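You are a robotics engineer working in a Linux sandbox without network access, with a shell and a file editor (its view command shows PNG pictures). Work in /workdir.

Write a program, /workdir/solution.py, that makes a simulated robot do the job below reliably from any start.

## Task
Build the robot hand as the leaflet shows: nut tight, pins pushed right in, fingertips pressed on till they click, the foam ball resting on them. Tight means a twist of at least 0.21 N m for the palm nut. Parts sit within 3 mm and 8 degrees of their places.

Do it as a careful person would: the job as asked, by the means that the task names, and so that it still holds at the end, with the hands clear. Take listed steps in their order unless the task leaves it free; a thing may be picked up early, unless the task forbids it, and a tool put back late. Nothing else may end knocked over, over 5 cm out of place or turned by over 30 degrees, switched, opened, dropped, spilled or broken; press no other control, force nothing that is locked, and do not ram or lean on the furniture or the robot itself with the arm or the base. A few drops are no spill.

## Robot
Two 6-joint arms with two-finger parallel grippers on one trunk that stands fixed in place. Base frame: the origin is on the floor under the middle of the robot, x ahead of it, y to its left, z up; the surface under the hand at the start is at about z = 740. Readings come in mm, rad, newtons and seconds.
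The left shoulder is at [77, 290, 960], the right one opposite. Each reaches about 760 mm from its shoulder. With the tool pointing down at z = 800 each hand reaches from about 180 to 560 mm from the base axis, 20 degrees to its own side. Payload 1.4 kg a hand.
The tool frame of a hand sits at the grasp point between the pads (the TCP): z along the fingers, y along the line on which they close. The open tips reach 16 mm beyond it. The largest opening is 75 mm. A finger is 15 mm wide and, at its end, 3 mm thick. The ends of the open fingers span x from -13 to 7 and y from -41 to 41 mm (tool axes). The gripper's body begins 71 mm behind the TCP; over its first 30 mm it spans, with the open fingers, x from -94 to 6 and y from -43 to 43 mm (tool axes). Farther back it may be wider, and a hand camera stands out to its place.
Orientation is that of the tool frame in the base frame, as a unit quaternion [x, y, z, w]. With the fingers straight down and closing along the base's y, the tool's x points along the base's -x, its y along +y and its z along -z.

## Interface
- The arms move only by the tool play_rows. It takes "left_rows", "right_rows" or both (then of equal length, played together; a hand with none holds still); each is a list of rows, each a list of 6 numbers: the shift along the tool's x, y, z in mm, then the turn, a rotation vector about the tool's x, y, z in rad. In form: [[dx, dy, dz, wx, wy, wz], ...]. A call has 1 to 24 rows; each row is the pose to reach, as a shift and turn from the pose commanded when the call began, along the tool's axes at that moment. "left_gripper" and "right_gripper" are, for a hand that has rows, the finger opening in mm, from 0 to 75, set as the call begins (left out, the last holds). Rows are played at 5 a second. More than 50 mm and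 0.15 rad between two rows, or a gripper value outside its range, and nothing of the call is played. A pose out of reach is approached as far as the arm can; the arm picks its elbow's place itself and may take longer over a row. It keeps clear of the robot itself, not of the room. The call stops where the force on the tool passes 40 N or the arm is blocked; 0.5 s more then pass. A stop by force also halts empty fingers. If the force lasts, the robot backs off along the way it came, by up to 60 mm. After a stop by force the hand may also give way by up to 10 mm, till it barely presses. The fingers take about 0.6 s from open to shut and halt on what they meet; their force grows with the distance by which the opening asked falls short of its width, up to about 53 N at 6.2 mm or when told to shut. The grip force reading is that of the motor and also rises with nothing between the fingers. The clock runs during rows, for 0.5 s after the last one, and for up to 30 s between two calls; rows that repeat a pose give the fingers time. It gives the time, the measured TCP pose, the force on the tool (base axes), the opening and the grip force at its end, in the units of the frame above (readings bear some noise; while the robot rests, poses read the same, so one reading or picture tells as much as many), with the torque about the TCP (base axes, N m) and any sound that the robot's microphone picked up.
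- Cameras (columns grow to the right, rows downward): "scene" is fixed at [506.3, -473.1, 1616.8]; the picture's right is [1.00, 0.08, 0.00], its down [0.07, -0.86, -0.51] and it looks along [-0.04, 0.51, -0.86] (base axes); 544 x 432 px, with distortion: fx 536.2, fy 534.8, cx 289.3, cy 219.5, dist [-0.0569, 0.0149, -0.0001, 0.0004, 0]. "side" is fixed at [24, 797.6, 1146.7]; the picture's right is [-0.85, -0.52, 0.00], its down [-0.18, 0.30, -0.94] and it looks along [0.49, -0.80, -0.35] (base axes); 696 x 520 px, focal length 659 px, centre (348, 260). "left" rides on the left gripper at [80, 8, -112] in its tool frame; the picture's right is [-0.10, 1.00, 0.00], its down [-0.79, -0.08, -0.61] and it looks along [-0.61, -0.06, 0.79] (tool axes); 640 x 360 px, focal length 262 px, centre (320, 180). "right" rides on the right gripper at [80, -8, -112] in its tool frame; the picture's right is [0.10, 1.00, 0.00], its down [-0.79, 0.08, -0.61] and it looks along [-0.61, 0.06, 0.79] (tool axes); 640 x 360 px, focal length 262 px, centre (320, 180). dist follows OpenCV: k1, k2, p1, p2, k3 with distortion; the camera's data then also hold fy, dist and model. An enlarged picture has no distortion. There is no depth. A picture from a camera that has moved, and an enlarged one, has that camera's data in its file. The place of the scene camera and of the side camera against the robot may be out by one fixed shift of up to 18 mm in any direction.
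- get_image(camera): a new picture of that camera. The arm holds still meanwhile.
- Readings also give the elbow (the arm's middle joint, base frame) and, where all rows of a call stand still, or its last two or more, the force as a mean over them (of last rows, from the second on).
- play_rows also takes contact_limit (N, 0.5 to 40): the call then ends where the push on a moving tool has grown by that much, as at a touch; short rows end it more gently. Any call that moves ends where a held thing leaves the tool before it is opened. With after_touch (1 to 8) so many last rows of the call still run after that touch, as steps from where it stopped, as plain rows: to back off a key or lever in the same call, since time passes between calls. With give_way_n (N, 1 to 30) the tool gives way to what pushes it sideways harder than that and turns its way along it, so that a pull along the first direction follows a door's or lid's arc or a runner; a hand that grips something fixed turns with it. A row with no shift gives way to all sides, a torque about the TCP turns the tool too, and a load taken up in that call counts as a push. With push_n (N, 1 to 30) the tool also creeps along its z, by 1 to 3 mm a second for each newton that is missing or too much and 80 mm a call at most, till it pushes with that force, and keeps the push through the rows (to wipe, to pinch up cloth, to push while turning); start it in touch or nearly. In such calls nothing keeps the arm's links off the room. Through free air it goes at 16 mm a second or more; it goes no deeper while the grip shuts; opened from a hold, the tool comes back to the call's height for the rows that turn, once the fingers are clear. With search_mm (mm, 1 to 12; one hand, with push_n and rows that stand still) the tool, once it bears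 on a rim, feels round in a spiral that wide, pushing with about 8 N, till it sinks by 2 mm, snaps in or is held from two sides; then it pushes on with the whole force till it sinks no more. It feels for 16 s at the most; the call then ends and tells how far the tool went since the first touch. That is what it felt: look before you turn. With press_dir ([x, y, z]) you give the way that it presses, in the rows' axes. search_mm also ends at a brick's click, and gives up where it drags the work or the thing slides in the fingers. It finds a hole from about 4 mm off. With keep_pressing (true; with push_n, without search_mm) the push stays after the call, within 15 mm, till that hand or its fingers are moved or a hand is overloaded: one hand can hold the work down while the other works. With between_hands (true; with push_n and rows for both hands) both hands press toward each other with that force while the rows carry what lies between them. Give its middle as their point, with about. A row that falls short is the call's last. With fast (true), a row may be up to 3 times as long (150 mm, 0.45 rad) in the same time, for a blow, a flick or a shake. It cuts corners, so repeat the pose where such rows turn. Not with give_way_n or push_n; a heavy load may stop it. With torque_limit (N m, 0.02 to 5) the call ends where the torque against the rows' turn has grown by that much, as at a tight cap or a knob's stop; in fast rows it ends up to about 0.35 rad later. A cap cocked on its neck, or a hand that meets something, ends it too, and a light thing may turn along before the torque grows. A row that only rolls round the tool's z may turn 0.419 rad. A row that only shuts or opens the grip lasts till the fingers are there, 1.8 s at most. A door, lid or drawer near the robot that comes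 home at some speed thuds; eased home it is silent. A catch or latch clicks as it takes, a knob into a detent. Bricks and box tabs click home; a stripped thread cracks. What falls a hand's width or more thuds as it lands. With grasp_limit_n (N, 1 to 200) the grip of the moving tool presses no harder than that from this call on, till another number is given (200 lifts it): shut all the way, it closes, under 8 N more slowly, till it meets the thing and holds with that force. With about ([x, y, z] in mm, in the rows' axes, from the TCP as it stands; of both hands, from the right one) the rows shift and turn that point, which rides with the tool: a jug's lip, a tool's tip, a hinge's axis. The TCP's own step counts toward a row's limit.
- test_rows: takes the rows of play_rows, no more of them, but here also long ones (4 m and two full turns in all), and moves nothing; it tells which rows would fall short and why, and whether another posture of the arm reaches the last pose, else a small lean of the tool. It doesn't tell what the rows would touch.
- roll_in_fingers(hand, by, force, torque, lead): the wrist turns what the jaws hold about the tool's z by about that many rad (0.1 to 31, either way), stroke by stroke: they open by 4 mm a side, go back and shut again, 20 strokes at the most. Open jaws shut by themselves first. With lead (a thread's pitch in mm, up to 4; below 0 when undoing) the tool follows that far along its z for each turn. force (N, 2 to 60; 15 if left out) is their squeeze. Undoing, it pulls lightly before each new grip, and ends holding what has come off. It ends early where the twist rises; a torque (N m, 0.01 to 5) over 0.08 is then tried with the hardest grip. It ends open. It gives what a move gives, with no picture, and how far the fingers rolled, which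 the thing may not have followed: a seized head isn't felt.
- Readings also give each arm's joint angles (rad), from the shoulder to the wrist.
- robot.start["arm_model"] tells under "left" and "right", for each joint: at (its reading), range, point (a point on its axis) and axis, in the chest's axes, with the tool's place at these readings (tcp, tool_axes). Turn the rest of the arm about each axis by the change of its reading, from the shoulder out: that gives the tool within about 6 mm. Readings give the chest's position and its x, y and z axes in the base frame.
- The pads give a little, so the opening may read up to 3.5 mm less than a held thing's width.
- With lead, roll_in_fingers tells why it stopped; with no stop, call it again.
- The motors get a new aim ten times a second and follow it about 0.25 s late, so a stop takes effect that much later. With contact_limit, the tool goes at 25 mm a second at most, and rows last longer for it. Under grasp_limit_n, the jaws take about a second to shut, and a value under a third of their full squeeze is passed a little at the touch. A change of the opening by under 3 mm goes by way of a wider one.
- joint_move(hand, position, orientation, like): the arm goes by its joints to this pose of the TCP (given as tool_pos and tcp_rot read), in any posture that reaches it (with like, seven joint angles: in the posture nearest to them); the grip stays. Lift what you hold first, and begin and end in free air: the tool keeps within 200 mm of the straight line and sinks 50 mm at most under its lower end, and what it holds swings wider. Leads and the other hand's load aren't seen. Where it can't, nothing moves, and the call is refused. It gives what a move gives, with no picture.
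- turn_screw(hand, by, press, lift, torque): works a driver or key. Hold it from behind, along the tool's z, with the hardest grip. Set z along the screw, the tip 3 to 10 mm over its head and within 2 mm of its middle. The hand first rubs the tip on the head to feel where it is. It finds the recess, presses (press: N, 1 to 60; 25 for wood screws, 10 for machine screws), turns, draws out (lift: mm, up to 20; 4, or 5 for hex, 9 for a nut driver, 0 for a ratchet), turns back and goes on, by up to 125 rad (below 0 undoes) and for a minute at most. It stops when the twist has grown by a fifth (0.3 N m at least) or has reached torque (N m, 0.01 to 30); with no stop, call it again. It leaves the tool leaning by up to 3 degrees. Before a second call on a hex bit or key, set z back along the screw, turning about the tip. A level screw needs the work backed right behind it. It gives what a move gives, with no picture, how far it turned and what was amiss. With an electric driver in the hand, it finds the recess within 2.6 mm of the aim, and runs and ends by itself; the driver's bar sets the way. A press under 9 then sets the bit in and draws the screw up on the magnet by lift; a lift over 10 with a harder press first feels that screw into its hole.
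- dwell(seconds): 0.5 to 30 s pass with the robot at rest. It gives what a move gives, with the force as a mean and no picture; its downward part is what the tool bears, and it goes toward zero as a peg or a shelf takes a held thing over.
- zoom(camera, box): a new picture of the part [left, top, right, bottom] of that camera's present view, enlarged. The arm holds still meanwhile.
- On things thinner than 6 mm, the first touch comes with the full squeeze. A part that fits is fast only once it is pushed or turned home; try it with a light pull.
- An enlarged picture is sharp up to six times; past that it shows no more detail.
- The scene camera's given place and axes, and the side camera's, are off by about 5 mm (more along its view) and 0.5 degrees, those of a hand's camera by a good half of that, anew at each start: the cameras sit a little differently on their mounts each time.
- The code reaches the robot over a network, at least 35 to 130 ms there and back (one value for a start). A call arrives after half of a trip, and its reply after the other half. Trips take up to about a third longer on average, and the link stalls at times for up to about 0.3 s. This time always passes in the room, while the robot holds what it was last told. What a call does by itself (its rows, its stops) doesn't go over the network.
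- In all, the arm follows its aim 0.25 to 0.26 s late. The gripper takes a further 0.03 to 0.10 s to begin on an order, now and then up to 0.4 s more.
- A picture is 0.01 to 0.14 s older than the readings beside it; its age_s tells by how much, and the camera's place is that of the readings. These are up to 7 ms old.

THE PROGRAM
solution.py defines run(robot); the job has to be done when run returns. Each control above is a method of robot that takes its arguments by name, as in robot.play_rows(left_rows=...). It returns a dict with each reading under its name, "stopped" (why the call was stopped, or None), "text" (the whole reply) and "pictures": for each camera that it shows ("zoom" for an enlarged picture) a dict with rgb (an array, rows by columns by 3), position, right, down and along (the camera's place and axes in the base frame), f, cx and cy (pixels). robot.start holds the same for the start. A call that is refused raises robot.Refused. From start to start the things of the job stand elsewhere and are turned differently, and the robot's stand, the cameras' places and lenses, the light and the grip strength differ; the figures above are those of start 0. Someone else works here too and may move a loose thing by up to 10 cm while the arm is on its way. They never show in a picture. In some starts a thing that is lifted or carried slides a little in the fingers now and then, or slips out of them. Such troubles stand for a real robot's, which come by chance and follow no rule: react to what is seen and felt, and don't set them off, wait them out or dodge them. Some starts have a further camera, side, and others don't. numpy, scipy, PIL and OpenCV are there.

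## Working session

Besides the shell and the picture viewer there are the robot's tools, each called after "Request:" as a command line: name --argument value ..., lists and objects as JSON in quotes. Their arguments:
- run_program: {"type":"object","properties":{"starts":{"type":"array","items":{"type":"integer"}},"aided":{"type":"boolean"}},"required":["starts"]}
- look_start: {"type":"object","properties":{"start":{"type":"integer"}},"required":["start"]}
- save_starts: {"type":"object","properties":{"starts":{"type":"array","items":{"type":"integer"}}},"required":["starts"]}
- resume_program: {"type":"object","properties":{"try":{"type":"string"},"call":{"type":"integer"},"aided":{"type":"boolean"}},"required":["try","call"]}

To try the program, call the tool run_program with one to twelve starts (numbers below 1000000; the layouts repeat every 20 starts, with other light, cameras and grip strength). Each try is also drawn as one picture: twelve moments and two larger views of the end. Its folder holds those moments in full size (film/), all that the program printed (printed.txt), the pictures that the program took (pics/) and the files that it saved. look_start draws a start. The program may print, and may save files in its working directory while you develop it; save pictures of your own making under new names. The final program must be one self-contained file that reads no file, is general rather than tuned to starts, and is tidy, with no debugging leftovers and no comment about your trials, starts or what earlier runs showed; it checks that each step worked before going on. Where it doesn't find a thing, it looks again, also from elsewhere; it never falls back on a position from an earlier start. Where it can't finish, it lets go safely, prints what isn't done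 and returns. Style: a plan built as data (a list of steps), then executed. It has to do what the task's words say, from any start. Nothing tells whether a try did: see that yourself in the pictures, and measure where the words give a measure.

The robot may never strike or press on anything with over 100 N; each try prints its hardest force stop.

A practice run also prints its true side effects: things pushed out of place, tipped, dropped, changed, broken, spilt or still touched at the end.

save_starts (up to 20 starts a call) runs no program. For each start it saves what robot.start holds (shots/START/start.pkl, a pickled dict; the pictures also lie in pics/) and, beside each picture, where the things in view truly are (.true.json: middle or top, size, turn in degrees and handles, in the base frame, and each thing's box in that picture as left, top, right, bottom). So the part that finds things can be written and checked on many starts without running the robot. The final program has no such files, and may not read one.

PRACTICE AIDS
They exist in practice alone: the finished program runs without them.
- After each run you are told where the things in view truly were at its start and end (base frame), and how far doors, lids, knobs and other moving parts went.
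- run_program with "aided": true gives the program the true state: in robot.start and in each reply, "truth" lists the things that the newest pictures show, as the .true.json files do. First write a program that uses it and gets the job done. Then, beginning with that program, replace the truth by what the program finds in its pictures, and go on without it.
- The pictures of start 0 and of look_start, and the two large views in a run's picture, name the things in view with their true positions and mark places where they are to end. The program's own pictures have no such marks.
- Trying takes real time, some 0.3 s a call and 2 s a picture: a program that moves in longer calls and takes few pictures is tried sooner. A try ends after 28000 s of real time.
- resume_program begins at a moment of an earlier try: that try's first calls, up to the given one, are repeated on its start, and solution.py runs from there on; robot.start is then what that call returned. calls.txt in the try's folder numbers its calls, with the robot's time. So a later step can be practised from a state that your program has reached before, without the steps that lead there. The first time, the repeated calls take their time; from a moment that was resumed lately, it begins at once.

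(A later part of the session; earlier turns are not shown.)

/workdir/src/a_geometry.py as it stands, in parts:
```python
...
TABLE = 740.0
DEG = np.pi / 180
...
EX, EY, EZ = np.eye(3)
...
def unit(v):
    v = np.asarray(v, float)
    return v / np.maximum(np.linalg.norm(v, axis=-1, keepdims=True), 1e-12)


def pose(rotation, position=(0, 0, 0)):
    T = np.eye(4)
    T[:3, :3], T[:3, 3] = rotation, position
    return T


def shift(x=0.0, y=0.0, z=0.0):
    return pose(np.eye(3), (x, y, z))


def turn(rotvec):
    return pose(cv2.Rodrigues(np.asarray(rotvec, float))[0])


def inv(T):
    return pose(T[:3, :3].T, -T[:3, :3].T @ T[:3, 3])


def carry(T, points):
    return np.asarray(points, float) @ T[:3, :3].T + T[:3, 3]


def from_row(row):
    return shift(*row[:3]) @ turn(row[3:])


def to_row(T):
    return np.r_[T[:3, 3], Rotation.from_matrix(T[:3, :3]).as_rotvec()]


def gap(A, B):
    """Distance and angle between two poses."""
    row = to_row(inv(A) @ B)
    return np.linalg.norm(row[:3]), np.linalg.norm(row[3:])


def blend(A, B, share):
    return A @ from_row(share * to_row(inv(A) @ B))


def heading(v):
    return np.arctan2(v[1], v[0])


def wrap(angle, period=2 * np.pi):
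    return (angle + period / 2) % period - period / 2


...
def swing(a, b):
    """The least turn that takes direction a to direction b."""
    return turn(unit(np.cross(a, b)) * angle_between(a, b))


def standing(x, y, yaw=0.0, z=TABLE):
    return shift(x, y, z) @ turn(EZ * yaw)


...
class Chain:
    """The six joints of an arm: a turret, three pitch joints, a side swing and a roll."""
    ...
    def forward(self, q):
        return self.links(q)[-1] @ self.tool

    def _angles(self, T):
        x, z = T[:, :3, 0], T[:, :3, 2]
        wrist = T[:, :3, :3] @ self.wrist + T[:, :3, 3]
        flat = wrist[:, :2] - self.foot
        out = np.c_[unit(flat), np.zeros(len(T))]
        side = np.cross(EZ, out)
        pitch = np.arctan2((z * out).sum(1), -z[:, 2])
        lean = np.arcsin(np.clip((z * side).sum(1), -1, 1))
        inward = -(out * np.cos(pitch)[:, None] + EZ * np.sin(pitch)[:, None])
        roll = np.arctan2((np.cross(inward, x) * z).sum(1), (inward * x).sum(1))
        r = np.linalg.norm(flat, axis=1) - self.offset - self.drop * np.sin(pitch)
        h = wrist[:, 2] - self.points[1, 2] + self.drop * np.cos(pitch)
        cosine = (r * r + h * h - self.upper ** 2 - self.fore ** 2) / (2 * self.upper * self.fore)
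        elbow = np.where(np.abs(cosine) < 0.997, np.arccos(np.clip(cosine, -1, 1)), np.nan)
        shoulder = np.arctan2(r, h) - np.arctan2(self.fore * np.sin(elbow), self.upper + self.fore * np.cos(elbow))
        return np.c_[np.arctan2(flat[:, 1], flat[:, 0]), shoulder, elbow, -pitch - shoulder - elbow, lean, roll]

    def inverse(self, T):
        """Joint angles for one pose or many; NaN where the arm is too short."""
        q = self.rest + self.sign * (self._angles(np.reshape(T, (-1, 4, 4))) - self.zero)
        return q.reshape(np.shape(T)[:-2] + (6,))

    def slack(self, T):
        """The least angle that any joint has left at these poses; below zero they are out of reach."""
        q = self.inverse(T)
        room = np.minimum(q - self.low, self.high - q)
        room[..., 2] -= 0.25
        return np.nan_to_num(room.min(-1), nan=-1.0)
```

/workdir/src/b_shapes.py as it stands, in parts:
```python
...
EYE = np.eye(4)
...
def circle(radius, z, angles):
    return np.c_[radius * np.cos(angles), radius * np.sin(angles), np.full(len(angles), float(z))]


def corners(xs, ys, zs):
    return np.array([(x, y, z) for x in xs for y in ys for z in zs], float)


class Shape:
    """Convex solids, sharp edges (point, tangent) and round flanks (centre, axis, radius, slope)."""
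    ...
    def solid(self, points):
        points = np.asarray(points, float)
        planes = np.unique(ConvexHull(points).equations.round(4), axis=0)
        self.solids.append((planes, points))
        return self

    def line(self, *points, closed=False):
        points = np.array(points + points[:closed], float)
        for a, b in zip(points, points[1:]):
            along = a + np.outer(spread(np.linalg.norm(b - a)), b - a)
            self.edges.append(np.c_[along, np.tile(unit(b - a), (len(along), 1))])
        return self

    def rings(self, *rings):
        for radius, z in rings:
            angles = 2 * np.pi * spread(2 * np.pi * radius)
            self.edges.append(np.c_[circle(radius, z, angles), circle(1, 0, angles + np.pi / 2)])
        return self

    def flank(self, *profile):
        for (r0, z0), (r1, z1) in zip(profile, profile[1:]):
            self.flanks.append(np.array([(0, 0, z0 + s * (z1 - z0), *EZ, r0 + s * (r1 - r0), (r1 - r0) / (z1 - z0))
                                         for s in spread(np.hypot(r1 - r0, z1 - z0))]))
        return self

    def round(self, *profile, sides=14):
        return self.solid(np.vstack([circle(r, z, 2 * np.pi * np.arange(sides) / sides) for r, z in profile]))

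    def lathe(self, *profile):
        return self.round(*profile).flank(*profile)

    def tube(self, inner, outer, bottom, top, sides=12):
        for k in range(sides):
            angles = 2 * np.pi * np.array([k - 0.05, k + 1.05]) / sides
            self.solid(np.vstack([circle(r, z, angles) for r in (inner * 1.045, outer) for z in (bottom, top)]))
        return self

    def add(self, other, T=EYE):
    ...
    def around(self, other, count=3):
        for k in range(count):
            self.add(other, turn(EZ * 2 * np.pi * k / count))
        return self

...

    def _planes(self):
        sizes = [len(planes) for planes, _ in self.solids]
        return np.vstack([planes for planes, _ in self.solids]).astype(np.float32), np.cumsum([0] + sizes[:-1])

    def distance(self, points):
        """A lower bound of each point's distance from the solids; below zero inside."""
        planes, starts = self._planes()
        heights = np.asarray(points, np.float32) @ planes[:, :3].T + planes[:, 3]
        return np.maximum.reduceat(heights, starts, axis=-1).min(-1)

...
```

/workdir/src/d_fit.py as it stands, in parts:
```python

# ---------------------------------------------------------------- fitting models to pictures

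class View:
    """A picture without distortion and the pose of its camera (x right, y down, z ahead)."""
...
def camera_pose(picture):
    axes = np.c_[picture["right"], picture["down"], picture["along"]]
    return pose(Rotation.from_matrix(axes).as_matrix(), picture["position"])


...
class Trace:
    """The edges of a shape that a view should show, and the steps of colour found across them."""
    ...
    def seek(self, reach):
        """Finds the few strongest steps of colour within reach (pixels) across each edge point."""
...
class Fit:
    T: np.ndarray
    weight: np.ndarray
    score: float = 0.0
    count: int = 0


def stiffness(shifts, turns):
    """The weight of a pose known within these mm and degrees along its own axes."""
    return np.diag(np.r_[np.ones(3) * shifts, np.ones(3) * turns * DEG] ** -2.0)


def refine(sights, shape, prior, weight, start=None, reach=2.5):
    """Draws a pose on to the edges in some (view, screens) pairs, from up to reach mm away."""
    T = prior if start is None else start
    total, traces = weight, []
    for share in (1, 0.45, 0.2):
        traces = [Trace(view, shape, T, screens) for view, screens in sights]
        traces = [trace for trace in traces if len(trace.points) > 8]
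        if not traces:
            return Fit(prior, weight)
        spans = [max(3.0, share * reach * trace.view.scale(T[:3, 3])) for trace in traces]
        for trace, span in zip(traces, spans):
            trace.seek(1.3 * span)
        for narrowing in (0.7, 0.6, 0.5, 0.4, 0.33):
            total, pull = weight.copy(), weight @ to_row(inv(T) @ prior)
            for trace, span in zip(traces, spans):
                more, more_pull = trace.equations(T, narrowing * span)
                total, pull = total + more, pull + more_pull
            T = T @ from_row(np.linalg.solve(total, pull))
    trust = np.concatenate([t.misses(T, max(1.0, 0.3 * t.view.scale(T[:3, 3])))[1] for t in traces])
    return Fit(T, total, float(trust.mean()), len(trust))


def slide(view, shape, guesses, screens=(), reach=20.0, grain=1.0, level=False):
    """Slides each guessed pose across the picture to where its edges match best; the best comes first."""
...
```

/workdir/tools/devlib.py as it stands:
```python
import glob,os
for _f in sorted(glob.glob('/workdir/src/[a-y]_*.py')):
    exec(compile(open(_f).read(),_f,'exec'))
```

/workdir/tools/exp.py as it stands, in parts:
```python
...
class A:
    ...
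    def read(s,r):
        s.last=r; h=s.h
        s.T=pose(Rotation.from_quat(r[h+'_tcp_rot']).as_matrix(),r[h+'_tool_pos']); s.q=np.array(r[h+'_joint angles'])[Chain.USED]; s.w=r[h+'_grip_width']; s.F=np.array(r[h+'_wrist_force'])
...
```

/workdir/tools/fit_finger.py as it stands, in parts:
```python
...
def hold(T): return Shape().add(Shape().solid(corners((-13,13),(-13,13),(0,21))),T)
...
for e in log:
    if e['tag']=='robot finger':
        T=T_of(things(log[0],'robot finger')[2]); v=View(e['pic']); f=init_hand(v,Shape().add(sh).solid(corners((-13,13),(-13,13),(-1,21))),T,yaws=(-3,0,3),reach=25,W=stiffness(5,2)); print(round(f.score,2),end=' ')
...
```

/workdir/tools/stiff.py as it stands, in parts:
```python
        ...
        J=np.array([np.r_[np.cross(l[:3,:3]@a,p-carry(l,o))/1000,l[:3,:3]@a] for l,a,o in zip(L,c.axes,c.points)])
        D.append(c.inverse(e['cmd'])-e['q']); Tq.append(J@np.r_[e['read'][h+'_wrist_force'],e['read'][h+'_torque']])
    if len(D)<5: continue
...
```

```bash
cd /workdir && export OMP_NUM_THREADS=1 && cat > src/c_parts.py <<'E'


# ---------------------------------------------------------------- the parts and the gripper

DOWN = pose(np.diag([-1.0, 1, -1]))
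JAW_TIP = 14.9


def base_shape():
    cup = Shape().tube(13.2, 16.5, 30, 46).rings((13.2, 46), (16.5, 46.9), (16.5, 30)).flank((16.5, 30), (16.5, 46.9))
    shape = Shape().round((61, 0), (61, 12), sides=24).rings((61, 11.5), (61, 1.3))
    shape.round((45.85, 12), (45.85, 27.8), (43.7, 30), sides=24).flank((45.85, 12), (45.85, 27.8))
    shape.rings((45.85, 12), (45.85, 27.8)).around(Shape().add(cup, shift(23)))
    shape.around(Shape().add(Shape().rings((1.12, 13.5)), turn(EZ * 30 * DEG) @ shift(54)), 6)
    return shape.lathe((4, 30), (4, 91.7)).rings((2.96, 92.9))


def motor_shape():
    shape = Shape().lathe((13, 0.55), (13, 41.35)).lathe((2.95, 42.1), (2.95, 47.7), (1.8, 49))
    return shape.rings((13, 0.55), (13.27, 20.8), (13.27, 27), (13, 29.8), (13, 41.35), (2.95, 42.1), (1.8, 49))


def plate_shape():
    half, thick, top = 14.5, 7.2, 30.8
    arm = Shape().solid(corners((0, 67), (-half, half), (0, thick))).solid(corners((39, 67), (-half, half), (thick, top)))
    for z in (0, thick):
        arm.line((11, -half, z), (67, -half, z), (67, half, z), (11, half, z))
    for x, y, _ in corners((39, 67), (-half, half), (0,)):
        arm.line((x, y, thick), (x, y, top))
    for box in (((39, 67), (-half, half), (top,)), ((43.7, 62.3), (-7.35, 7.35), (top,))):
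        arm.line(*corners(*box)[[0, 1, 3, 2]], closed=True)
    arm.add(Shape().rings((3.9, thick)), shift(23)).add(Shape().rings((3.7, half)), shift(53, 0, 21) @ turn(EX * 90 * DEG))
    return Shape().around(arm).rings((4.35, thick))


def nut_shape():
    return Shape().lathe((14, 3), (14, 13.5)).round((8, 0), (8, 3)).rings((14, 3), (13.9, 13.5), (4.3, 14))


def finger_shape():
    outline = np.array([(7.46, 0), (7.46, 27.4), (22.06, 57.3), (-22.84, 87.24), (-39.33, 87.24), (-39.33, 79.7),
                        (5.73, 53.4), (-7.46, 26), (-7.46, 0)])
    faces = [np.insert(outline, 1, y, axis=1) for y in (-7, 7)]
    shape = Shape().line(*faces[0], closed=True).line(*faces[1], closed=True)
    for a, b in zip(*faces):
        shape.line(a, b)
    for link in ([0, 1, 7, 8], [1, 2, 6, 7], [2, 3, 4, 5, 6]):
        shape.solid(np.vstack([face[link] for face in faces]))
    shape.add(Shape().lathe((2.83, 87.24), (2.83, 95)).rings((2.83, 87.24), (1.83, 96)), shift(-31.2))
    return shape.add(Shape().rings((6.08, -7.3), (6.08, 7.3)), shift(12.6, 0, 55.7) @ turn(EX * 90 * DEG))


def pin_shape():
    ends = [circle(9.15, z, (30 + 60 * np.arange(6)) * DEG) for z in (0, 16)]
    shape = Shape().solid(np.vstack(ends)).line(*ends[0], closed=True).line(*ends[1], closed=True)
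    for a, b in zip(*ends):
        shape.line(a, b)
    return shape.lathe((1.4, -28), (2.75, -26.5), (2.75, 0)).rings((1.4, -28))


def dome(radius, z, first=0.0):
    angles = np.linspace(first, 1.52, round(radius))
    return zip(radius * np.cos(angles), z + radius * np.sin(angles))


def jaw_shape():
    inner = [(5.49, 0, JAW_TIP), (5.8, 0, 0.8), (6.03, 3.22, -51.4)]
    outer = [(5.49, 2.97, JAW_TIP), (5.99, 7.56, -12.4), (6.07, 21.63, -46.1)]
    rear = [(-6.18, 0, JAW_TIP), (-26.7, 0.5, -9.4), (-45.6, 2.1, -29.4)]
    shape = Shape().line(*outer).line(outer[0], inner[0], *rear)
    shape.solid(inner[:2] + outer[:2] + rear[:2] + [(-6.18, 2.97, JAW_TIP), (-26.7, 6, -9.4)])
    shape.solid(inner[1:] + outer[1:] + rear[1:] + [(-45.6, 14, -29.4), (-26.7, 6, -9.4), (-45.6, 21.6, -51.4)])
    return shape.solid([rear[2], (-45.6, 14, -29.4), inner[2], outer[2], *corners((-94, 6), (3.3, 21.6), (-62, -71))])


JAW, MIRROR = jaw_shape(), np.diag([1.0, -1, 1, 1])


def jaws(opening):
    return Shape().add(JAW, shift(0, opening / 2)).add(JAW, shift(0, -opening / 2) @ MIRROR)


def gripper(opening):
    """The jaws, their body, the camera on its stick and the wrist."""
    shape = jaws(opening).solid(corners((-94, 6), (-44, 44), (-101, -71)))
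    shape.solid(corners((66, 94), (-22, 22), (-128, -98))).solid(corners((0, 80), (-16, 16), (-125, -100)))
    return shape.add(Shape().round((42, -101), (42, -200), sides=8), shift(-44))


@dataclass(eq=False)
class Grasp:
    """The tool's pose in the part's frame, the part's width there, and how little the grasp is liked."""
    tool: np.ndarray
    width: float
    cost: float


def grasps(place, width, leans=(0, 15, 30, 45, 60, -15, -30, -45), cost=0.0):
    """Grasps from above a place, leaning about the jaws' line; the jaws' lowest corner is level with it."""
    found = []
    for lean in np.array(leans) * DEG:
        rise = 5.9 * (np.cos(lean) + abs(np.sin(lean)))
        tool = place @ shift(z=rise) @ turn(-EY * lean) @ DOWN @ shift(z=5.9 - JAW_TIP)
        found.append(Grasp(tool, width, cost + lean ** 2))
    return found


@dataclass(eq=False)
class Kind:
    """A sort of part. It enters its seat along its own -z and first meets it depth mm from home."""
    name: str
    shape: Shape
    fold: int
    depth: float
    grasps: list
    rests: tuple = (EYE,)
    squeeze: float = 200.0
    weight: float = 0.0

    def __post_init__(self):
        points = self.shape.points()
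        self.middle = (points.min(0) + points.max(0)) / 2 * (1 if self.fold == 1 else EZ)
        self.radius = np.linalg.norm(points - self.middle, axis=1).max()
        self.turns = np.array([turn(EZ * 2 * np.pi * k / self.fold) for k in range(self.fold)])
        self.skin = self.shape.skin()


QUARTER, FLAT = turn(EZ * 90 * DEG), turn(-EY * 90 * DEG)
BASE = Kind("wrist base", base_shape(), 3, 0, grasps(shift(z=60), 8, (0, 15, 30, 45)), weight=13)
MOTOR = Kind("motor", motor_shape(), 24, 17, grasps(shift(z=21), 26), weight=1)
PLATE = Kind("palm plate", plate_shape(), 3, 21,
             [g for k in range(4) for g in grasps(shift(53, 0, 11) @ turn(EZ * k * 90 * DEG), 28 if k % 2 else 29)])
NUT = Kind("palm nut", nut_shape(), 24, 14, grasps(shift(z=3), 28))
FINGER = Kind("finger", finger_shape(), 1, 24, grasps(shift(z=54), 14) + grasps(shift(z=54) @ turn(EZ * np.pi), 14))
PIN = Kind("pin", pin_shape(), 6, 28, [g for k in (0, 1) for g in grasps(
    inv(FLAT) @ shift(-9, 0, -5.5) @ turn(EZ * k * np.pi), 18.3)], rests=(shift(z=7.9) @ FLAT,))
TIP = Kind("fingertip", Shape().lathe((8, 0), *dome(8, 12.8)).rings((8, 0)), 24, 9, grasps(shift(z=3), 16))
BALL = Kind("foam ball", Shape().lathe(*dome(25, 25, -1.52)), 24, 9, grasps(shift(z=15), 50), squeeze=8)
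E
python - <<'E'
import re
p='/workdir/src/b_shapes.py'; s=open(p).read()
s=s.replace('''    def _planes(self):''','''    def skin(self, grain=4.0):
        """Points about a grain apart all over the solids."""
        found = [self.points()]
        for _, points in self.solids:
            for a, b, c in points[ConvexHull(points).simplices]:
                count = 1 + int(1.5 * np.linalg.norm([b - a, c - a, c - b], axis=1).max() / grain)
                u, v = np.array(np.triu_indices(count + 1)) / count
                found.append(np.outer(u, a) + np.outer(v - u, b) + np.outer(1 - v, c))
        found = np.vstack(found)
        return found[np.unique(np.round(found / grain).astype(int) @ (1, 1000, 1000000), return_index=True)[1]]

    def _planes(self):''')
open(p,'w').write(s)
p='/workdir/src/a_geometry.py'; s=open(p).read()
s=s.replace('''    def _angles(self, T):''','''    def jacobian(self, q):
        """The TCP's shift (m) and turn for a turn of each joint, in the base's axes."""
        links = np.array(self.links(q))
        axes = np.einsum("jab,jb->ja", links[:, :3, :3], self.axes)
        points = np.einsum("jab,jb->ja", links[:, :3, :3], self.points) + links[:, :3, 3]
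        return np.c_[np.cross(axes, (links[-1] @ self.tool)[:3, 3] - points) / 1000, axes].T

    def _angles(self, T):''')
s=s[:s.index('    def slack(self, T):')]+'''    def slack(self, q):
        """The least angle that any joint has left; below zero it is out of reach."""
        room = np.minimum(q - self.low, self.high - q)
        room[..., 2] -= 0.25
        return np.nan_to_num(room.min(-1), nan=-1.0)
'''
open(p,'w').write(s)
E
python - <<'E'
import sys,time; sys.path.insert(0,'/workdir/tools')
t=time.time()
from exp import *
print(time.time()-t)
for k in (BASE,MOTOR,PLATE,NUT,FINGER,PIN,TIP,BALL): print(k.name,len(k.skin),k.middle,k.radius,len(k.shape._planes()[0]))
st=pickle.load(open('/workdir/shots/4/start.pkl','rb')); c=Chain(st['arm_model']['left'],np.array([0,0,960.])); print(c.low/DEG,c.high/DEG,c.rest/DEG,c.zero/DEG,c.sign,c.points)
print((shift(z=7.9)@FLAT@PIN.grasps[0].tool).round(2)); print(len(gripper(20)._planes()[0]))
E
```

```text
0.5909414291381836
wrist base 3370 [ 0.    0.   45.85] 76.31004193420418 308
motor 316 [ 0.    -0.    24.775] 27.49273767743038 46
palm plate 1679 [ 0.   0.  15.4] 70.25959009274108 36
palm nut 141 [ 0.   -0.    6.75] 15.542281042369554 32
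finger 527 [-8.635  0.    47.5  ] 53.862380424559774 35
pin 125 [ 0.  0. -6.] 23.826928043707188 38
fingertip 94 [ 0.         -0.         10.39484058] 13.116886467391016 114
foam ball 625 [ 0. -0. 25.] 25.000000000000007 338
[-148.0001551   -88.0000148     2.00019566  -88.0000148     2.00019566
 -118.00008495] [173.00002258 118.00008495 175.00021824  88.0000148  178.00022526
 118.00008495] [29.89006226 14.11023162 85.30997795 80.45989021 90.33997443 30.00981044] [-29.88822417  14.11245612  71.54578921 -85.77429855   0.33798749
 -30.01106641] [-1.  1.  1.  1.  1. -1.] [[  60.   300.   919.1]
 [  77.3  290.   960. ]
 [ 133.1  257.9 1216. ]
 [ 351.2  132.6 1235.1]
 [ 385.6  112.8 1161.2]
 [ 351.5  132.7 1125.8]]
[[-1.   0.   0.  -9. ]
 [ 0.   1.   0.   0. ]
 [ 0.   0.  -1.  17.3]
 [ 0.   0.   0.   1. ]]
100
```

View /workdir/runs/006_start4/film.png

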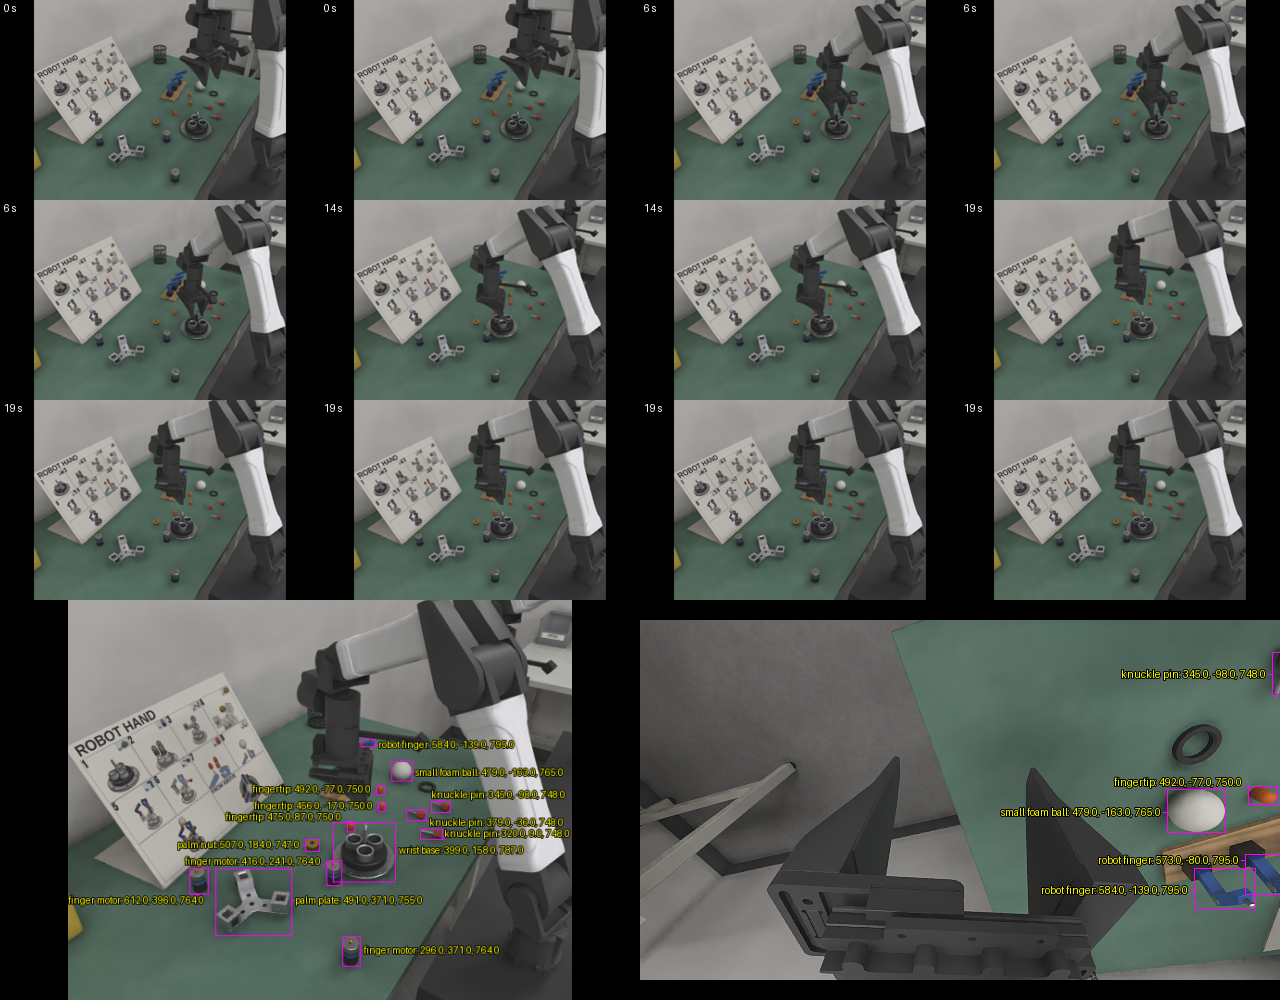

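```bash
cd /workdir && export OMP_NUM_THREADS=1 && python - <<'E'
p='/workdir/src/a_geometry.py'; s=open(p).read()
s=s.replace('''    def jacobian(self, q):
        """The TCP's shift (m) and turn for a turn of each joint, in the base's axes."""''','''    def jacobian(self, q, point=(0, 0, 0)):
        """The shift (m) and turn of a point of the tool for a turn of each joint, in the base's axes."""''')
s=s.replace("(links[-1] @ self.tool)[:3, 3] - points)","carry(links[-1] @ self.tool, point) - points)")
open(p,'w').write(s)
p='/workdir/src/b_shapes.py'; s=open(p).read()
s=s.replace('''        return found[np.unique(np.round(found / grain).astype(int) @ (1, 1000, 1000000), return_index=True)[1]]
''','''        found = found[np.unique(np.round(found / grain).astype(int) @ (1, 1000, 1000000), return_index=True)[1]]
        return found[self.distance(found) > -1]
''')
open(p,'w').write(s)
p='/workdir/src/d_fit.py'; s=open(p).read()
a=s.index('def stiffness'); b=s.index('def refine')
s=s[:a]+'''def doubt(T, frame, shifts, turns):
    """The covariance of a pose that is known within these mm and degrees along a frame's axes."""
    M = inv(T) @ frame
    R = M[:3, :3]
    spans = np.block([[R, np.cross(M[:3, 3], R.T).T], [np.zeros((3, 3)), R]])
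    spans = spans * np.r_[np.ones(3) * shifts, np.ones(3) * turns * DEG]
    return spans @ spans.T


'''+s[b:]
s=s.replace('''    weight: np.ndarray
    score''','''    doubt: np.ndarray
    score''')
s=s.replace('def refine(sights, shape, prior, weight, start=None, reach=2.5):','def refine(sights, shape, prior, start=None, reach=2.5):')
s=s.replace('''    T = prior if start is None else start
    total, traces = weight, []
''','''    T, weight = prior.T if start is None else start, np.linalg.inv(prior.doubt)
    total, traces = weight, []
''')
s=s.replace('return Fit(prior, weight)','return Fit(prior.T, prior.doubt)').replace('to_row(inv(T) @ prior)','to_row(inv(T) @ prior.T)').replace('return Fit(T, total, float','return Fit(T, np.linalg.inv(total), float')
open(p,'w').write(s)
E
cat > src/e_arm.py <<'E'


# ---------------------------------------------------------------- one arm and its camera

NO_LOAD = np.zeros(6)


class Setback(Exception):
    """Something went wrong that a fresh attempt may put right."""


def wrench(force=(0, 0, 0), torque=(0, 0, 0)):
    return np.r_[force, torque].astype(float)


def zoom_box(picture, T, centre, radius):
    """The part of a camera's picture that shows a ball of this radius."""
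    height, width = picture["rgb"].shape[:2]
    x, y, depth = carry(inv(T), centre)
    scale = picture["f"] / max(depth, 30)
    half = np.array([width / height, 1]) * np.clip(radius * scale, height / 12, height / 2)
    middle = np.clip([picture["cx"] + x * scale, picture["cy"] + y * scale], half, (width, height) - half)
    return [int(round(value)) for value in (*(middle - half), *(middle + half))]


class Arm:
    """Moves in true poses. The errors are the joints' zeros, their sag, and the shift and tilt of the foot."""
    SPRINGS = np.array([80, 80, 80, 10, 10, 10.0])
    USUAL = np.r_[np.zeros(6), 0, 0.015, 0.01, 0.07, 0.05, 0, np.zeros(6)]
    SCATTER = np.r_[np.full(6, 0.06), 0, 0.02, 0.02, 0.04, 0.04, 0, 10, 10, 5, 0.012, 0.012, 0]

    def __init__(self, robot, side):
        self.robot, self.side, self.lens = robot, side, robot.start["pictures"][side]
        self.chain = Chain(robot.start["arm_model"][side], np.array(robot.start["chest position"]))
        self.errors, self.sightings = self.USUAL, []
        self.note(robot.start)
        self.sent, self.goal, self.lead, self.opening = self.read, self.T, np.zeros(6), 75.0
        self.mounts = [to_row(inv(self.read) @ camera_pose(self.lens))]
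        self.camera = from_row(self.mounts[0])
        self.held, self.grip, self.load = None, None, NO_LOAD

    def note(self, reply):
        self.reply = reply
        self.read = pose(Rotation.from_quat(reply[f"{self.side}_tcp_rot"]).as_matrix(), reply[f"{self.side}_tool_pos"])
        self.width = reply[f"{self.side}_grip_width"]

    @property
    def q(self):
        q = self.chain.inverse(self.read)
        return np.array(self.reply[f"{self.side}_joint angles"])[Chain.USED] if np.isnan(q).any() else q

    @property
    def T(self):
        return self.true(self.q)

    def _footing(self, errors):
        return shift(*self.chain.points[0]) @ from_row(errors[12:]) @ shift(*-self.chain.points[0])

    def _levers(self, q):
        return -self.chain.jacobian(q, (-44, 0, -110))[2]

    def true(self, q):
        """Where the tool is when the joints read q."""
        return self._footing(self.errors) @ self.chain.forward(q + self.errors[:6] + self.errors[6:12] * self._levers(q))

    def rough_joints(self, poses):
        return self.chain.inverse(inv(self._footing(self.errors)) @ poses) - self.errors[:6]

    def slack(self, poses):
        return self.chain.slack(self.rough_joints(poses))

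    def joints(self, T):
        """What the joints read when the tool is at T."""
        q = self.rough_joints(T)
        if np.isnan(q).any():
            raise Setback(f"out of the {self.side} arm's reach")
        return q - self.errors[6:12] * self._levers(q)

    def learn(self, T):
        """Takes in that the tool truly is at T now."""
        self.sightings.append((self.q, self._levers(self.q), inv(T)))

        def misses(shares):
            errors = self.USUAL + shares * self.SCATTER
            footing = self._footing(errors)
            rows = [to_row(back @ footing @ self.chain.forward(q + errors[:6] + errors[6:12] * levers))
                    for q, levers, back in self.sightings]
            return np.r_[np.ravel(rows / np.repeat([0.5, 0.0025], 3)), shares]

        self.errors = self.USUAL + least_squares(misses, np.zeros(18), method="lm").x * self.SCATTER
        self.goal = self.true(self.chain.inverse(self.sent) - self.lead)

    def play(self, path, opening=None, **options):
        """Plays a path of joint angles; tells why it was stopped, if it was."""
        poses, last = [], self.sent
        for q in path:
            T = self.chain.forward(q)
            count = int(max(np.divide(gap(last, T), (48, 0.145)))) + 1
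            poses += [blend(last, T, (k + 1) / count) for k in range(count)]
            last = T
        if opening is not None:
            self.opening = options[f"{self.side}_gripper"] = float(np.clip(opening, 0, 75))
        for chunk in np.array_split(poses or [self.sent], max(1, -(-len(poses) // 24))):
            rows = [to_row(inv(self.sent) @ T).tolist() for T in chunk]
            self.note(self.robot.play_rows(**{f"{self.side}_rows": rows}, **options))
            self.sent = chunk[-1]
            if self.reply["stopped"]:
                self.sent, self.goal, self.lead = self.read, self.T, np.zeros(6)
                raise Setback(f"the {self.side} arm stopped: {self.reply['stopped']}")

    def set_jaws(self, opening, squeeze=200.0):
        self.play([], opening, grasp_limit_n=squeeze)

    def strain(self, q, load):
        """How far the soft joints have to be led to bear a force and torque at the TCP."""
        return self.chain.jacobian(q).T @ load / self.SPRINGS if load.any() else 0.0

    def follow(self, poses, load=None, **options):
        """Goes through true poses, a row each, while the load that the tool bears changes to load."""
        loads = np.linspace(self.load, self.load if load is None else load, len(poses) + 1)[1:]
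        path = [q + self.lead + self.strain(q, part) for q, part in zip(map(self.joints, poses), loads)]
        self.goal, self.load = poses[-1], loads[-1]
        self.play(path, **options)

    def glide(self, T, step=12.0, rows=1, **options):
        """Goes in a straight line, at most step mm a row."""
        count = max(rows, int(max(np.divide(gap(self.goal, T), (step, step / 120)))) + 1)
        self.follow([blend(self.goal, T, (k + 1) / count) for k in range(count)], **options)

    def settle(self, T, within=1.0, step=12.0):
        """Goes to T and leads the joints against their friction till the readings agree."""
        self.glide(T, step)
        for _ in range(3):
            if gap(self.T, T)[0] < within:
                break
            self.lead = np.clip(self.lead + 0.7 * (self.joints(T) - self.q), -0.03, 0.03)
            self.follow([T])

    def sweep(self, path, opening=None):
        """Travels along a path of joint angles."""
        self.lead, self.goal = np.zeros(6), self.true(path[-1])
        self.play([q + self.strain(q, self.load) for q in path], opening)

    def look(self, centre=None, radius=None):
        """A view from the hand, enlarged round a point if one is given."""
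        if centre is None:
            picture = self.robot.get_image(camera=self.side)["pictures"][self.side]
        else:
            box = zoom_box(self.lens, self.T @ self.camera, centre, radius)
            picture = self.robot.zoom(camera=self.side, box=box)["pictures"]["zoom"]
        self.note(self.reply)
        self.mounts.append(to_row(inv(self.read) @ camera_pose(picture)))
        self.read = camera_pose(picture) @ inv(from_row(np.median(self.mounts[:9], axis=0)))
        return View(picture, self.T @ self.camera)

    def find_camera(self):
        """Measures how the camera sits on the gripper from the jaws' outlines."""
        fit = Fit(EYE, doubt(EYE, self.camera, 2.5, 0.2))
        for opening in (75, 45, 15):
            self.set_jaws(opening)
            view, shape = self.look(self.T[:3, 3], 32), jaws(self.width)
            view.T = self.camera
            start = fit.T if fit.count else slide(view, shape, [EYE], reach=8)[0]
            fit = refine([(view, ())], shape, fit, start)
        self.camera = inv(fit.T) @ self.camera
E
cat > src/g_reach.py <<'E'


# ---------------------------------------------------------------- reach, room and routes

FAR = 30.0


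def room(arm, shape, T, cloud):
    """The free space, up to FAR, between a cloud of balls and the arm with this shape at its tool."""
    local, points = carry(inv(T), cloud[:, :3]), shape.points()
    pad = FAR + cloud[:, 3:]
    near = ((local > points.min(0) - pad) & (local < points.max(0) + pad)).all(1)
    free = (shape.distance(local[near]) - cloud[near, 3]).min() if near.any() else FAR
    high = cloud[cloud[:, 2] > TABLE + 90]
    links = arm.chain.links(arm.rough_joints(T))
    elbow, knuckle = (carry(links[j], arm.chain.points[j]) for j in (2, 3))
    along = np.clip((high[:, :3] - knuckle) @ unit(elbow - knuckle), 0, arm.chain.fore)
    beside = np.linalg.norm(high[:, :3] - knuckle - np.outer(along, unit(elbow - knuckle)), axis=1) - high[:, 3]
    above = carry(T, points[points[:, 2] < -40])[:, 2].min() - TABLE
    return min(FAR, free, above, beside.min(initial=np.inf) - 45)


@dataclass
class Hold:
    """An arm that has a part, at one of its like poses, in a grasp."""
    arm: Arm
    grasp: Grasp
    T: np.ndarray
    opening: float
    cost: float


class Site:
    """The ways to hold a part at any of some poses, coming and going along out."""

    def __init__(self, arms, kind, poses, out, cloud, allowed=None):
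        self.poses, self.out, self.cloud, self.known = np.asarray(poses), out, cloud, {}
        self.costs = {}
        for arm in arms:
            for grasp in allowed or kind.grasps:
                tools = self.poses @ grasp.tool
                slack = np.minimum(arm.slack(tools), arm.slack(shift(*out) @ tools))
                strain = ((arm.rough_joints(tools) - (arm.chain.low + arm.chain.high) / 2)[:, 4:] ** 2) @ (0.2, 0.03)
                level = np.abs(tools[:, :3, 1] @ unit(out)) < 0.1
                cost = np.where(level & (slack > 0.03), 8 * np.maximum(0.25 - slack, 0) ** 2 + strain, np.inf)
                if cost.min() < np.inf:
                    self.costs[arm, grasp] = cost + grasp.cost / 2

    def best(self, key):
        """The best hold with this (arm, grasp) that leaves room, or None."""
        if key not in self.known:
            (arm, grasp), found = key, None
            for k in np.argsort(self.costs[key]):
                cost, tool = self.costs[key][k], self.poses[k] @ grasp.tool
                if cost >= (found.cost if found else np.inf):
                    break
                for play, penalty in ((20, 0), (9, 0.15)):
                    shape = gripper(grasp.width + play)
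                    free = room(arm, shape, tool, self.cloud)
                    if free > 1:
                        free = min(free, *(room(arm, shape, shift(*self.out * s) @ tool, self.cloud) for s in (0.3, 0.6, 1)))
                    total = cost + penalty + 0.03 * max(7 - free, 0) ** 2
                    if free > 1 and (found is None or total < found.cost):
                        found = Hold(arm, grasp, self.poses[k], grasp.width + play, total)
                    if free > 5:
                        break
            self.known[key] = found
        return self.known[key]


def transfer(source, target):
    """The best pair of holds with one arm and one grasp at two sites, or None."""
    bounds = {key: cost.min() + target.costs[key].min() for key, cost in source.costs.items() if key in target.costs}
    found, least = None, np.inf
    for key in sorted(bounds, key=bounds.get):
        if bounds[key] < least and source.best(key) and target.best(key):
            cost = source.best(key).cost + target.best(key).cost
            if cost < least:
                found, least = (source.best(key), target.best(key)), cost
    return found


def paced(arm, stops, step):
    """Rows of joint angles through the stops, gentle at both ends."""
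    fine = np.vstack([np.linspace(a, b, 8, endpoint=False) for a, b in zip(stops, stops[1:])] + [stops[-1]])
    poses = [arm.chain.forward(q) for q in fine]
    marks = np.cumsum([0] + [max(np.divide(gap(a, b), (step, 0.14))) + 1e-6 for a, b in zip(poses, poses[1:])])
    speeds = np.r_[0.4, 0.8, np.ones(max(0, int(marks[-1] - 1.5))), 0.8, 0.4, 0.1]
    wanted = np.cumsum(speeds) / speeds.sum() * marks[-1]
    return np.array([np.interp(wanted, marks, angles) for angles in fine.T]).T


def route(arm, goal, shape, cloud, step=36.0):
    """A path of joint angles to goal that keeps clear: straight, or higher and nearer to the arm's foot."""
    ends = [arm.goal, goal]
    end_room = [room(arm, shape, T, cloud) for T in ends]

    def raised(T, rise, draw):
        inward = np.r_[unit(arm.chain.foot - T[:2, 3]), 0]
        for more in range(0, 200, 15):
            moved = shift(*inward * (draw + more)) @ shift(z=rise) @ T
            if arm.slack(moved) > 0:
                return moved
        return T

    def shortfall(T):
        wanted = min(20, *(free - 1.5 + 0.1 * gap(T, end)[0] for free, end in zip(end_room, ends)))
        return max(0.0, wanted - room(arm, shape, T, cloud))

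    top = max(T[2, 3] for T in ends)
    detours = sorted(((rise, draw) for rise in (0, 40, 80, 130, 190) for draw in (0, 70, 150, 230)), key=sum)
    tried = []
    for rise, draw in detours:
        sides = [[raised(T, share * (top + rise - T[2, 3]), drawn) for share, drawn in ((0.7, 0), (1, draw))] for T in ends]
        stops = [arm.joints(T) for T in (ends[0], *sides[0], *sides[1][::-1], goal)]
        lack = max(shortfall(arm.true(q)) for q in paced(arm, stops, 18.0))
        tried.append((lack, stops))
        if lack == 0:
            break
    lack, stops = min(tried, key=lambda pair: pair[0])
    if lack > 14:
        raise Setback(f"no clear way for the {arm.side} arm")
    return paced(arm, stops, step)
E
```

```text
(no output)
```

```bash
cd /workdir && export OMP_NUM_THREADS=1 && cat > src/h_bench.py <<'E'


# ---------------------------------------------------------------- what lies on the table

GOOD = 0.45


@dataclass(eq=False)
class Part:
    """A thing and its pose. Once it is built in, it has a seat on a host."""
    kind: Kind
    T: np.ndarray
    host: "Part" = None
    seat: np.ndarray = None

    @property
    def centre(self):
        return carry(self.T, self.kind.middle)


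class Bench:
    """Keeps the places of the parts and of the things round them, and measures them with the hands' cameras."""

    def __init__(self):
        self.parts, self.fixtures = [], np.zeros((0, 4))

    def cloud(self, *without):
        skins = [np.c_[carry(p.T, p.kind.skin), np.full(len(p.kind.skin), 0.0 if p.host or p.kind is BASE else 2.0)]
                 for p in self.parts if p not in without]
        return np.vstack([self.fixtures, *skins])

    def screens(self, view, centre, radius, *without):
        """The shapes of the parts that may stand before a ball of this radius."""
        eye = view.T[:3, 3]
        found = []
        for part in self.parts:
            along = np.clip((part.centre - centre) @ unit(eye - centre), 0, None)
            apart = np.linalg.norm(part.centre - centre - along * unit(eye - centre))
            if part not in without and apart < radius + part.kind.radius:
                found.append(Shape().add(part.kind.shape, part.T))
            if part.kind is FINGER and not part.host and part.T[2, 2] > 0.9 and part.T[2, 3] < TABLE + 14:
                found.append(Shape().add(HOLDER, part.T))
        return found

    def move(self, part, T):
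        """Gives a part a new pose; what is built together moves together."""
        change = T @ inv(part.T)
        built = [p for p in self.parts if p.host or p.kind is BASE]
        for other in built if part in built else [part]:
            other.T = change @ other.T

    def measure(self, arm, view, part, prior, reach=2.5, guesses=None):
        """Fits a part, with all that sits on it, to a view from a hand."""
        guests = [p for p in self.parts if p.host is part]
        shape = Shape().add(part.kind.shape)
        for guest in guests:
            shape.add(guest.kind.shape, guest.seat)
        screens = self.screens(view, carry(prior.T, part.kind.middle), part.kind.radius, part, *guests)
        screens.append(Shape().add(jaws(arm.width), arm.T))
        fits = [refine([(view, screens)], shape, prior)]
        if reach > 2.5:
            grain = 0.5 + part.kind.radius / 100
            starts = slide(view, shape, guesses or [prior.T], screens, reach, grain, level=part is not arm.held)
            fits += [refine([(view, screens)], shape, prior, start, 3 * grain) for start in starts[:2]]
        return max(fits, key=lambda fit: fit.score)
E
python - <<'E'
p='/workdir/src/c_parts.py'; s=open(p).read()
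s+='''HOLDER = Shape().solid(corners((-13, 13), (-13, 13), (-1, 21)))
'''
open(p,'w').write(s)
E
cat > src/i_work.py <<'E'


# ---------------------------------------------------------------- handling

HOVER = 65.0
LOOKS = ((0, 0, 0), (0, 85, 0), (30, 50, 25), (40, 0, 0), (30, -50, -25), (0, -85, 0), (-25, 0, 0))


def nearest_like(kind, T, near):
    """Of the poses of a part that look like T, the one that is turned least from near."""
    spin = heading((inv(T) @ near)[:3, 0])
    return T @ turn(EZ * (spin if kind.fold >= 6 else spin - wrap(spin, 2 * np.pi / kind.fold)))


class Worker:
    def __init__(self, robot):
        self.robot, self.bench = robot, Bench()
        self.arms = [Arm(robot, side) for side in ("left", "right")]
        self.out = list(self.arms)

    def travel(self, arm, T, opening=None):
        """Takes an arm to a pose through free air, with the other arm out of the way."""
        for other in self.arms:
            if other is not arm:
                self.park(other)
        if arm not in self.out:
            self.out.append(arm)
        self.fly(arm, T, opening)

    def fly(self, arm, T, opening=None):
        shape = gripper(max(arm.width, opening or 0))
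        if arm.held:
            shape.add(arm.held.kind.shape, arm.grip.T)
        arm.sweep(route(arm, T, shape, self.bench.cloud(arm.held)), opening)

    def park(self, arm):
        if arm in self.out:
            aside = np.sign(arm.chain.foot[1]) * 75 * DEG
            self.fly(arm, standing(*arm.chain.foot, aside, TABLE + 290) @ shift(150) @ DOWN)
            self.out.remove(arm)

    def viewpoint(self, arm, centre, distance, pitch=0, roll=0, lean=0):
        """A pose from which the hand's camera sees a point past the jaws, leaning more if it is far."""
        cloud, sight = self.bench.cloud(), unit((0, -0.34, 1))
        for more in range(14):
            T = turn(EZ * heading(centre[:2] - arm.chain.foot)) @ turn(-EY * (pitch + 4 * more) * DEG)
            T = T @ turn(EX * lean * DEG) @ DOWN @ turn(EZ * roll * DEG)
            T = shift(*centre) @ T @ shift(*-carry(arm.camera, sight * (distance + 8 * more)))
            if arm.slack(T) > 0.03 and room(arm, gripper(75), T, cloud) >= FAR:
                return T
        return None

    def calibrate(self, arm, base):
        """Learns an arm's errors by looking at the wrist base from several sides."""
        for look in LOOKS:
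            known = len(arm.sightings)
            T = self.viewpoint(arm, base.centre, 230 if known > 1 else 280, *look)
            if T is None:
                continue
            self.travel(arm, T, 75)
            reach = (60, 40, 25)[min(known, 2)]
            view = arm.look(base.centre, 60 + reach)
            eye = view.T[:3, 3]
            seen = carry(slide(view, BASE.shape, [base.T], reach=reach, grain=2)[0], BASE.middle)
            T = shift(*eye) @ swing(base.centre - eye, seen - eye) @ shift(*-eye) @ base.T
            guesses = [T @ turn(EZ * yaw * DEG) for yaw in (0, 4, -4, 8, -8)]
            fit = self.bench.measure(arm, view, base, Fit(T, doubt(T, T, 15, 6)), 10, guesses)
            for _ in range(2):
                fit = self.bench.measure(arm, view, base, Fit(fit.T, doubt(T, T, 15, 6)))
            if fit.score > GOOD:
                arm.learn(base.T @ inv(fit.T) @ arm.T)

    def sight(self, arm, part, known=None):
        """Measures a part where it rests, from afresh or adding to an earlier fit."""
        level = shift(*part.centre)
        view = arm.look(part.centre, part.kind.radius + (6 if known else 22))
        if known:
            return self.bench.measure(arm, view, part, Fit(part.T, known.doubt + doubt(part.T, level, 0.5, 0.3)), 4)
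        guesses = [level @ turn(EZ * yaw * DEG) @ inv(level) @ part.T for yaw in (0, 5, -5)]
        prior = Fit(part.T, doubt(part.T, level, (15, 15, 3), (1, 1, 10)))
        return self.bench.measure(arm, view, part, prior, 22, guesses)

    def pick(self, part, hold):
        arm, grasp = hold.arm, hold.grasp
        part.T = hold.T
        self.travel(arm, shift(z=HOVER) @ part.T @ grasp.tool, hold.opening)
        fit = None
        for height in (18, 0):
            fit = self.sight(arm, part, fit)
            if fit.score < GOOD:
                raise Setback(f"the {part.kind.name} is not where it was")
            self.bench.move(part, fit.T)
            arm.settle(shift(z=height) @ part.T @ grasp.tool, 3 if height else 1.2)
        arm.set_jaws(0, part.kind.squeeze)
        if abs(arm.width - grasp.width) > 4:
            raise Setback(f"the jaws missed the {part.kind.name}")
        grip = inv(arm.T) @ part.T
        pinch = carry(grip @ grasp.tool, (0, 0, 9))
        grip = shift(pinch[0], 0, pinch[2]) @ swing((grip @ grasp.tool)[:3, 1], EY) @ shift(*-pinch) @ grip
        arm.held, arm.grip = part, Fit(grip, doubt(grip, shift(z=9), (0.7, 0.4, 0.7), 0.5))
        arm.glide(shift(z=HOVER) @ arm.goal, load=wrench(EZ * part.kind.weight))

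    def gauge(self, arm, host, seat, first):
        """Measures the held part and its host in one picture; gives the pose of the part at home."""
        part, kind = arm.held, arm.held.kind
        part.T = arm.T @ arm.grip.T
        mouth = carry(host.T @ seat @ shift(z=kind.depth), kind.middle)
        view = arm.look((mouth + part.centre) / 2, np.linalg.norm(mouth - part.centre) / 2 + min(kind.radius + 22, 55))
        play = doubt(arm.grip.T, shift(z=9), (1, 0.2, 1), (0.5, 3, 0.5)) * (1 if first else 0.05)
        held = self.bench.measure(arm, view, part, Fit(part.T, arm.grip.doubt + play), 8 if first else 2.5)
        part.T, arm.grip = held.T, Fit(inv(arm.T) @ held.T, held.doubt)
        prior = Fit(host.T, doubt(host.T, shift(*mouth), 2 if first else 0.7, 0.6 if first else 0.3))
        seen = self.bench.measure(arm, view, host, prior, 8 if first else 2.5)
        if min(held.score, seen.score) < GOOD - 0.1:
            raise Setback(f"the {kind.name} or its seat is not to be seen")
        self.bench.move(host, seen.T)
        return nearest_like(kind, host.T @ seat, part.T)

    def offer(self, arm, host, seat, home):
        """Brings the held part to just before its seat; gives the tool's pose with the part at home."""
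        kind = arm.held.kind
        self.travel(arm, home @ shift(z=kind.depth + 30) @ inv(arm.grip.T))
        home = self.gauge(arm, host, seat, True)
        for _ in range(3):
            arm.settle(home @ shift(z=kind.depth + 5) @ inv(arm.grip.T), step=8)
            home = self.gauge(arm, host, seat, False)
            if np.linalg.norm((inv(home) @ arm.held.T)[:2, 3]) < 1:
                break
        return home @ inv(arm.grip.T)

    def let_go(self, arm, opening, out):
        part, arm.held = arm.held, None
        part.T = arm.T @ arm.grip.T
        arm.lead = np.zeros(6)
        arm.follow([arm.T] * 2, NO_LOAD)
        arm.set_jaws(opening)
        arm.glide(shift(*out) @ arm.goal)
E
cat > tools/dev.py <<'E'
"""development helpers: exec'd after devlib in the same namespace"""
import pickle,time,os
from PIL import Image
np.set_printoptions(suppress=True,linewidth=200,precision=1)
def truth_parts(truth):
    out=[]
    for t in truth:
        c=t['centre']; n=t['name']; y=t['yaw']*DEG
        if 'base' in n: out.append(Part(BASE,standing(*c[:2],y+90*DEG)))
        elif 'plate' in n: out.append(Part(PLATE,standing(*c[:2],y+90*DEG)@shift(-11.3)))
        elif 'motor' in n: out.append(Part(MOTOR,standing(*c[:2])))
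        elif 'nut' in n: out.append(Part(NUT,standing(*c[:2])))
        elif 'robot finger' in n: out.append(Part(FINGER,standing(*c[:2],y,795.4)@turn(-EY*2*DEG)@shift(8.6,0,-47.5)))
        elif 'pin' in n: out.append(Part(PIN,standing(*c[:2],y+90*DEG)@shift(-6)@PIN.rests[0]))
        elif 'fingertip' in n: out.append(Part(TIP,standing(*c[:2])))
        elif 'ball' in n: out.append(Part(BALL,standing(*c[:2])))
    return out
def rd(T):
    r=to_row(T); r[3:]/=DEG; return r
def overlay(view,shape,T,screens,up=1.5):
    im=cv2.resize(view.rgb,None,fx=up,fy=up,interpolation=cv2.INTER_CUBIC)
    tr=Trace(view,shape,T,screens,most=700)
    if len(tr.points):
        tr.seek(4); m,t=tr.misses(T,max(1,0.3*view.scale(T[:3,3])))
        for p,tt in zip(tr.pixels,t): cv2.circle(im,tuple(np.round(((p+.5)*up-.5)*16).astype(int).tolist()),12,(0,255,0) if tt>.3 else (255,0,255),-1,cv2.LINE_AA,4)
    return im
FITS=[0]; LOGF=[None]
def dlog(*a):
    if LOGF[0] is None: LOGF[0]=open('dev.txt','w',buffering=1)
    print(*a,file=LOGF[0])
_measure=Bench.measure
def measure(self,arm,view,part,prior,*a,**k):
    f=_measure(self,arm,view,part,prior,*a,**k); FITS[0]+=1
    guests=[p for p in self.parts if p.host is part]; shape=Shape().add(part.kind.shape)
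    for g in guests: shape.add(g.kind.shape,g.seat)
    scr=self.screens(view,carry(f.T,part.kind.middle),part.kind.radius,part,*guests)+[Shape().add(jaws(arm.width),arm.T)]
    os.makedirs('fit',exist_ok=True); im=overlay(view,shape,f.T,scr); cv2.putText(im,f'{FITS[0]} {f.score:.2f}',(5,25),0,.8,(255,255,0),2); Image.fromarray(im).save(f'fit/{FITS[0]:03d}.jpg',quality=90)
    d=carry(f.T,part.kind.middle)-carry(prior.T,part.kind.middle)
    dlog(f'  fit {FITS[0]} t={arm.reply["clock"]:.0f} {arm.side[0]} {part.kind.name}{"*" if part is arm.held else ""} s={f.score:.2f} n={f.count} d={d} r={rd(f.T@inv(prior.T))[3:]} z={f.T[2,3]-TABLE:.1f} tilt={f.T[:2,2]/DEG}')
    return f
Bench.measure=measure
E
cat > solution.py <<'E'
import sys; sys.path.insert(0,'/workdir/tools')
exec(open('/workdir/tools/devlib.py').read()); exec(open('/workdir/tools/dev.py').read())
def run(robot):
    w=Worker(robot); b=w.bench; b.parts=truth_parts(robot.start['truth']); L,R=w.arms
    base=b.parts[0]; L.find_camera(); w.calibrate(L,base); print(L.errors[:6]/DEG,L.errors[6:12]*100,L.errors[12:15],L.errors[15:]/DEG)
    def put(kind,host,seat,push):
        part=min((p for p in b.parts if p.kind is kind and not p.host),key=lambda p:p.T[0,3])
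        cl=b.cloud(part); home=host.T@seat
        a,c=transfer(Site([L],kind,part.T@kind.turns,EZ*HOVER,cl),Site([L],kind,home@kind.turns,home[:3,2]*(kind.depth+30),cl))
        dlog(kind.name,a.cost,c.cost,rd(a.grasp.tool@DOWN)); arm=a.arm
        w.pick(part,a); dlog('width',arm.width); T=w.offer(arm,host,seat,c.T); up=home[:3,2]
        def show(tag): dlog(tag,(arm.T[:3,3]-T[:3,3]),arm.reply[arm.side+'_wrist_force'],arm.reply[arm.side+'_torque'],arm.width,[l for l in arm.reply['text'].split('\n') if 'ound' in l or 'lick' in l])
        show('before')
        for h in (kind.depth-4,kind.depth/2-3,-2):
            arm.glide(shift(*up*h)@T,step=2.5); show(h)
        for F in push:
            arm.glide(arm.goal,rows=4,load=wrench(-up*F)); show(f'F{F}')
        w.let_go(arm,c.opening,up*40)
        view=arm.look(part.centre,55); f=b.measure(arm,view,part,Fit(part.T,doubt(part.T,part.T,3,2)),6); part.T=f.T; g=b.measure(arm,view,host,Fit(host.T,doubt(host.T,host.T,2,1)))
        print(kind.name,'seated',rd(inv(nearest_like(kind,g.T@seat,f.T))@f.T))
        b.move(host,g.T); part.host,part.seat,part.T=host,seat,host.T@seat
        return part
    for k in range(3): put(MOTOR,base,turn(EZ*k*THIRD)@shift(23,0,30),(4,10,0))
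    put(PLATE,base,shift(z=72),(3,0))
E
```

```text
(no output)
```

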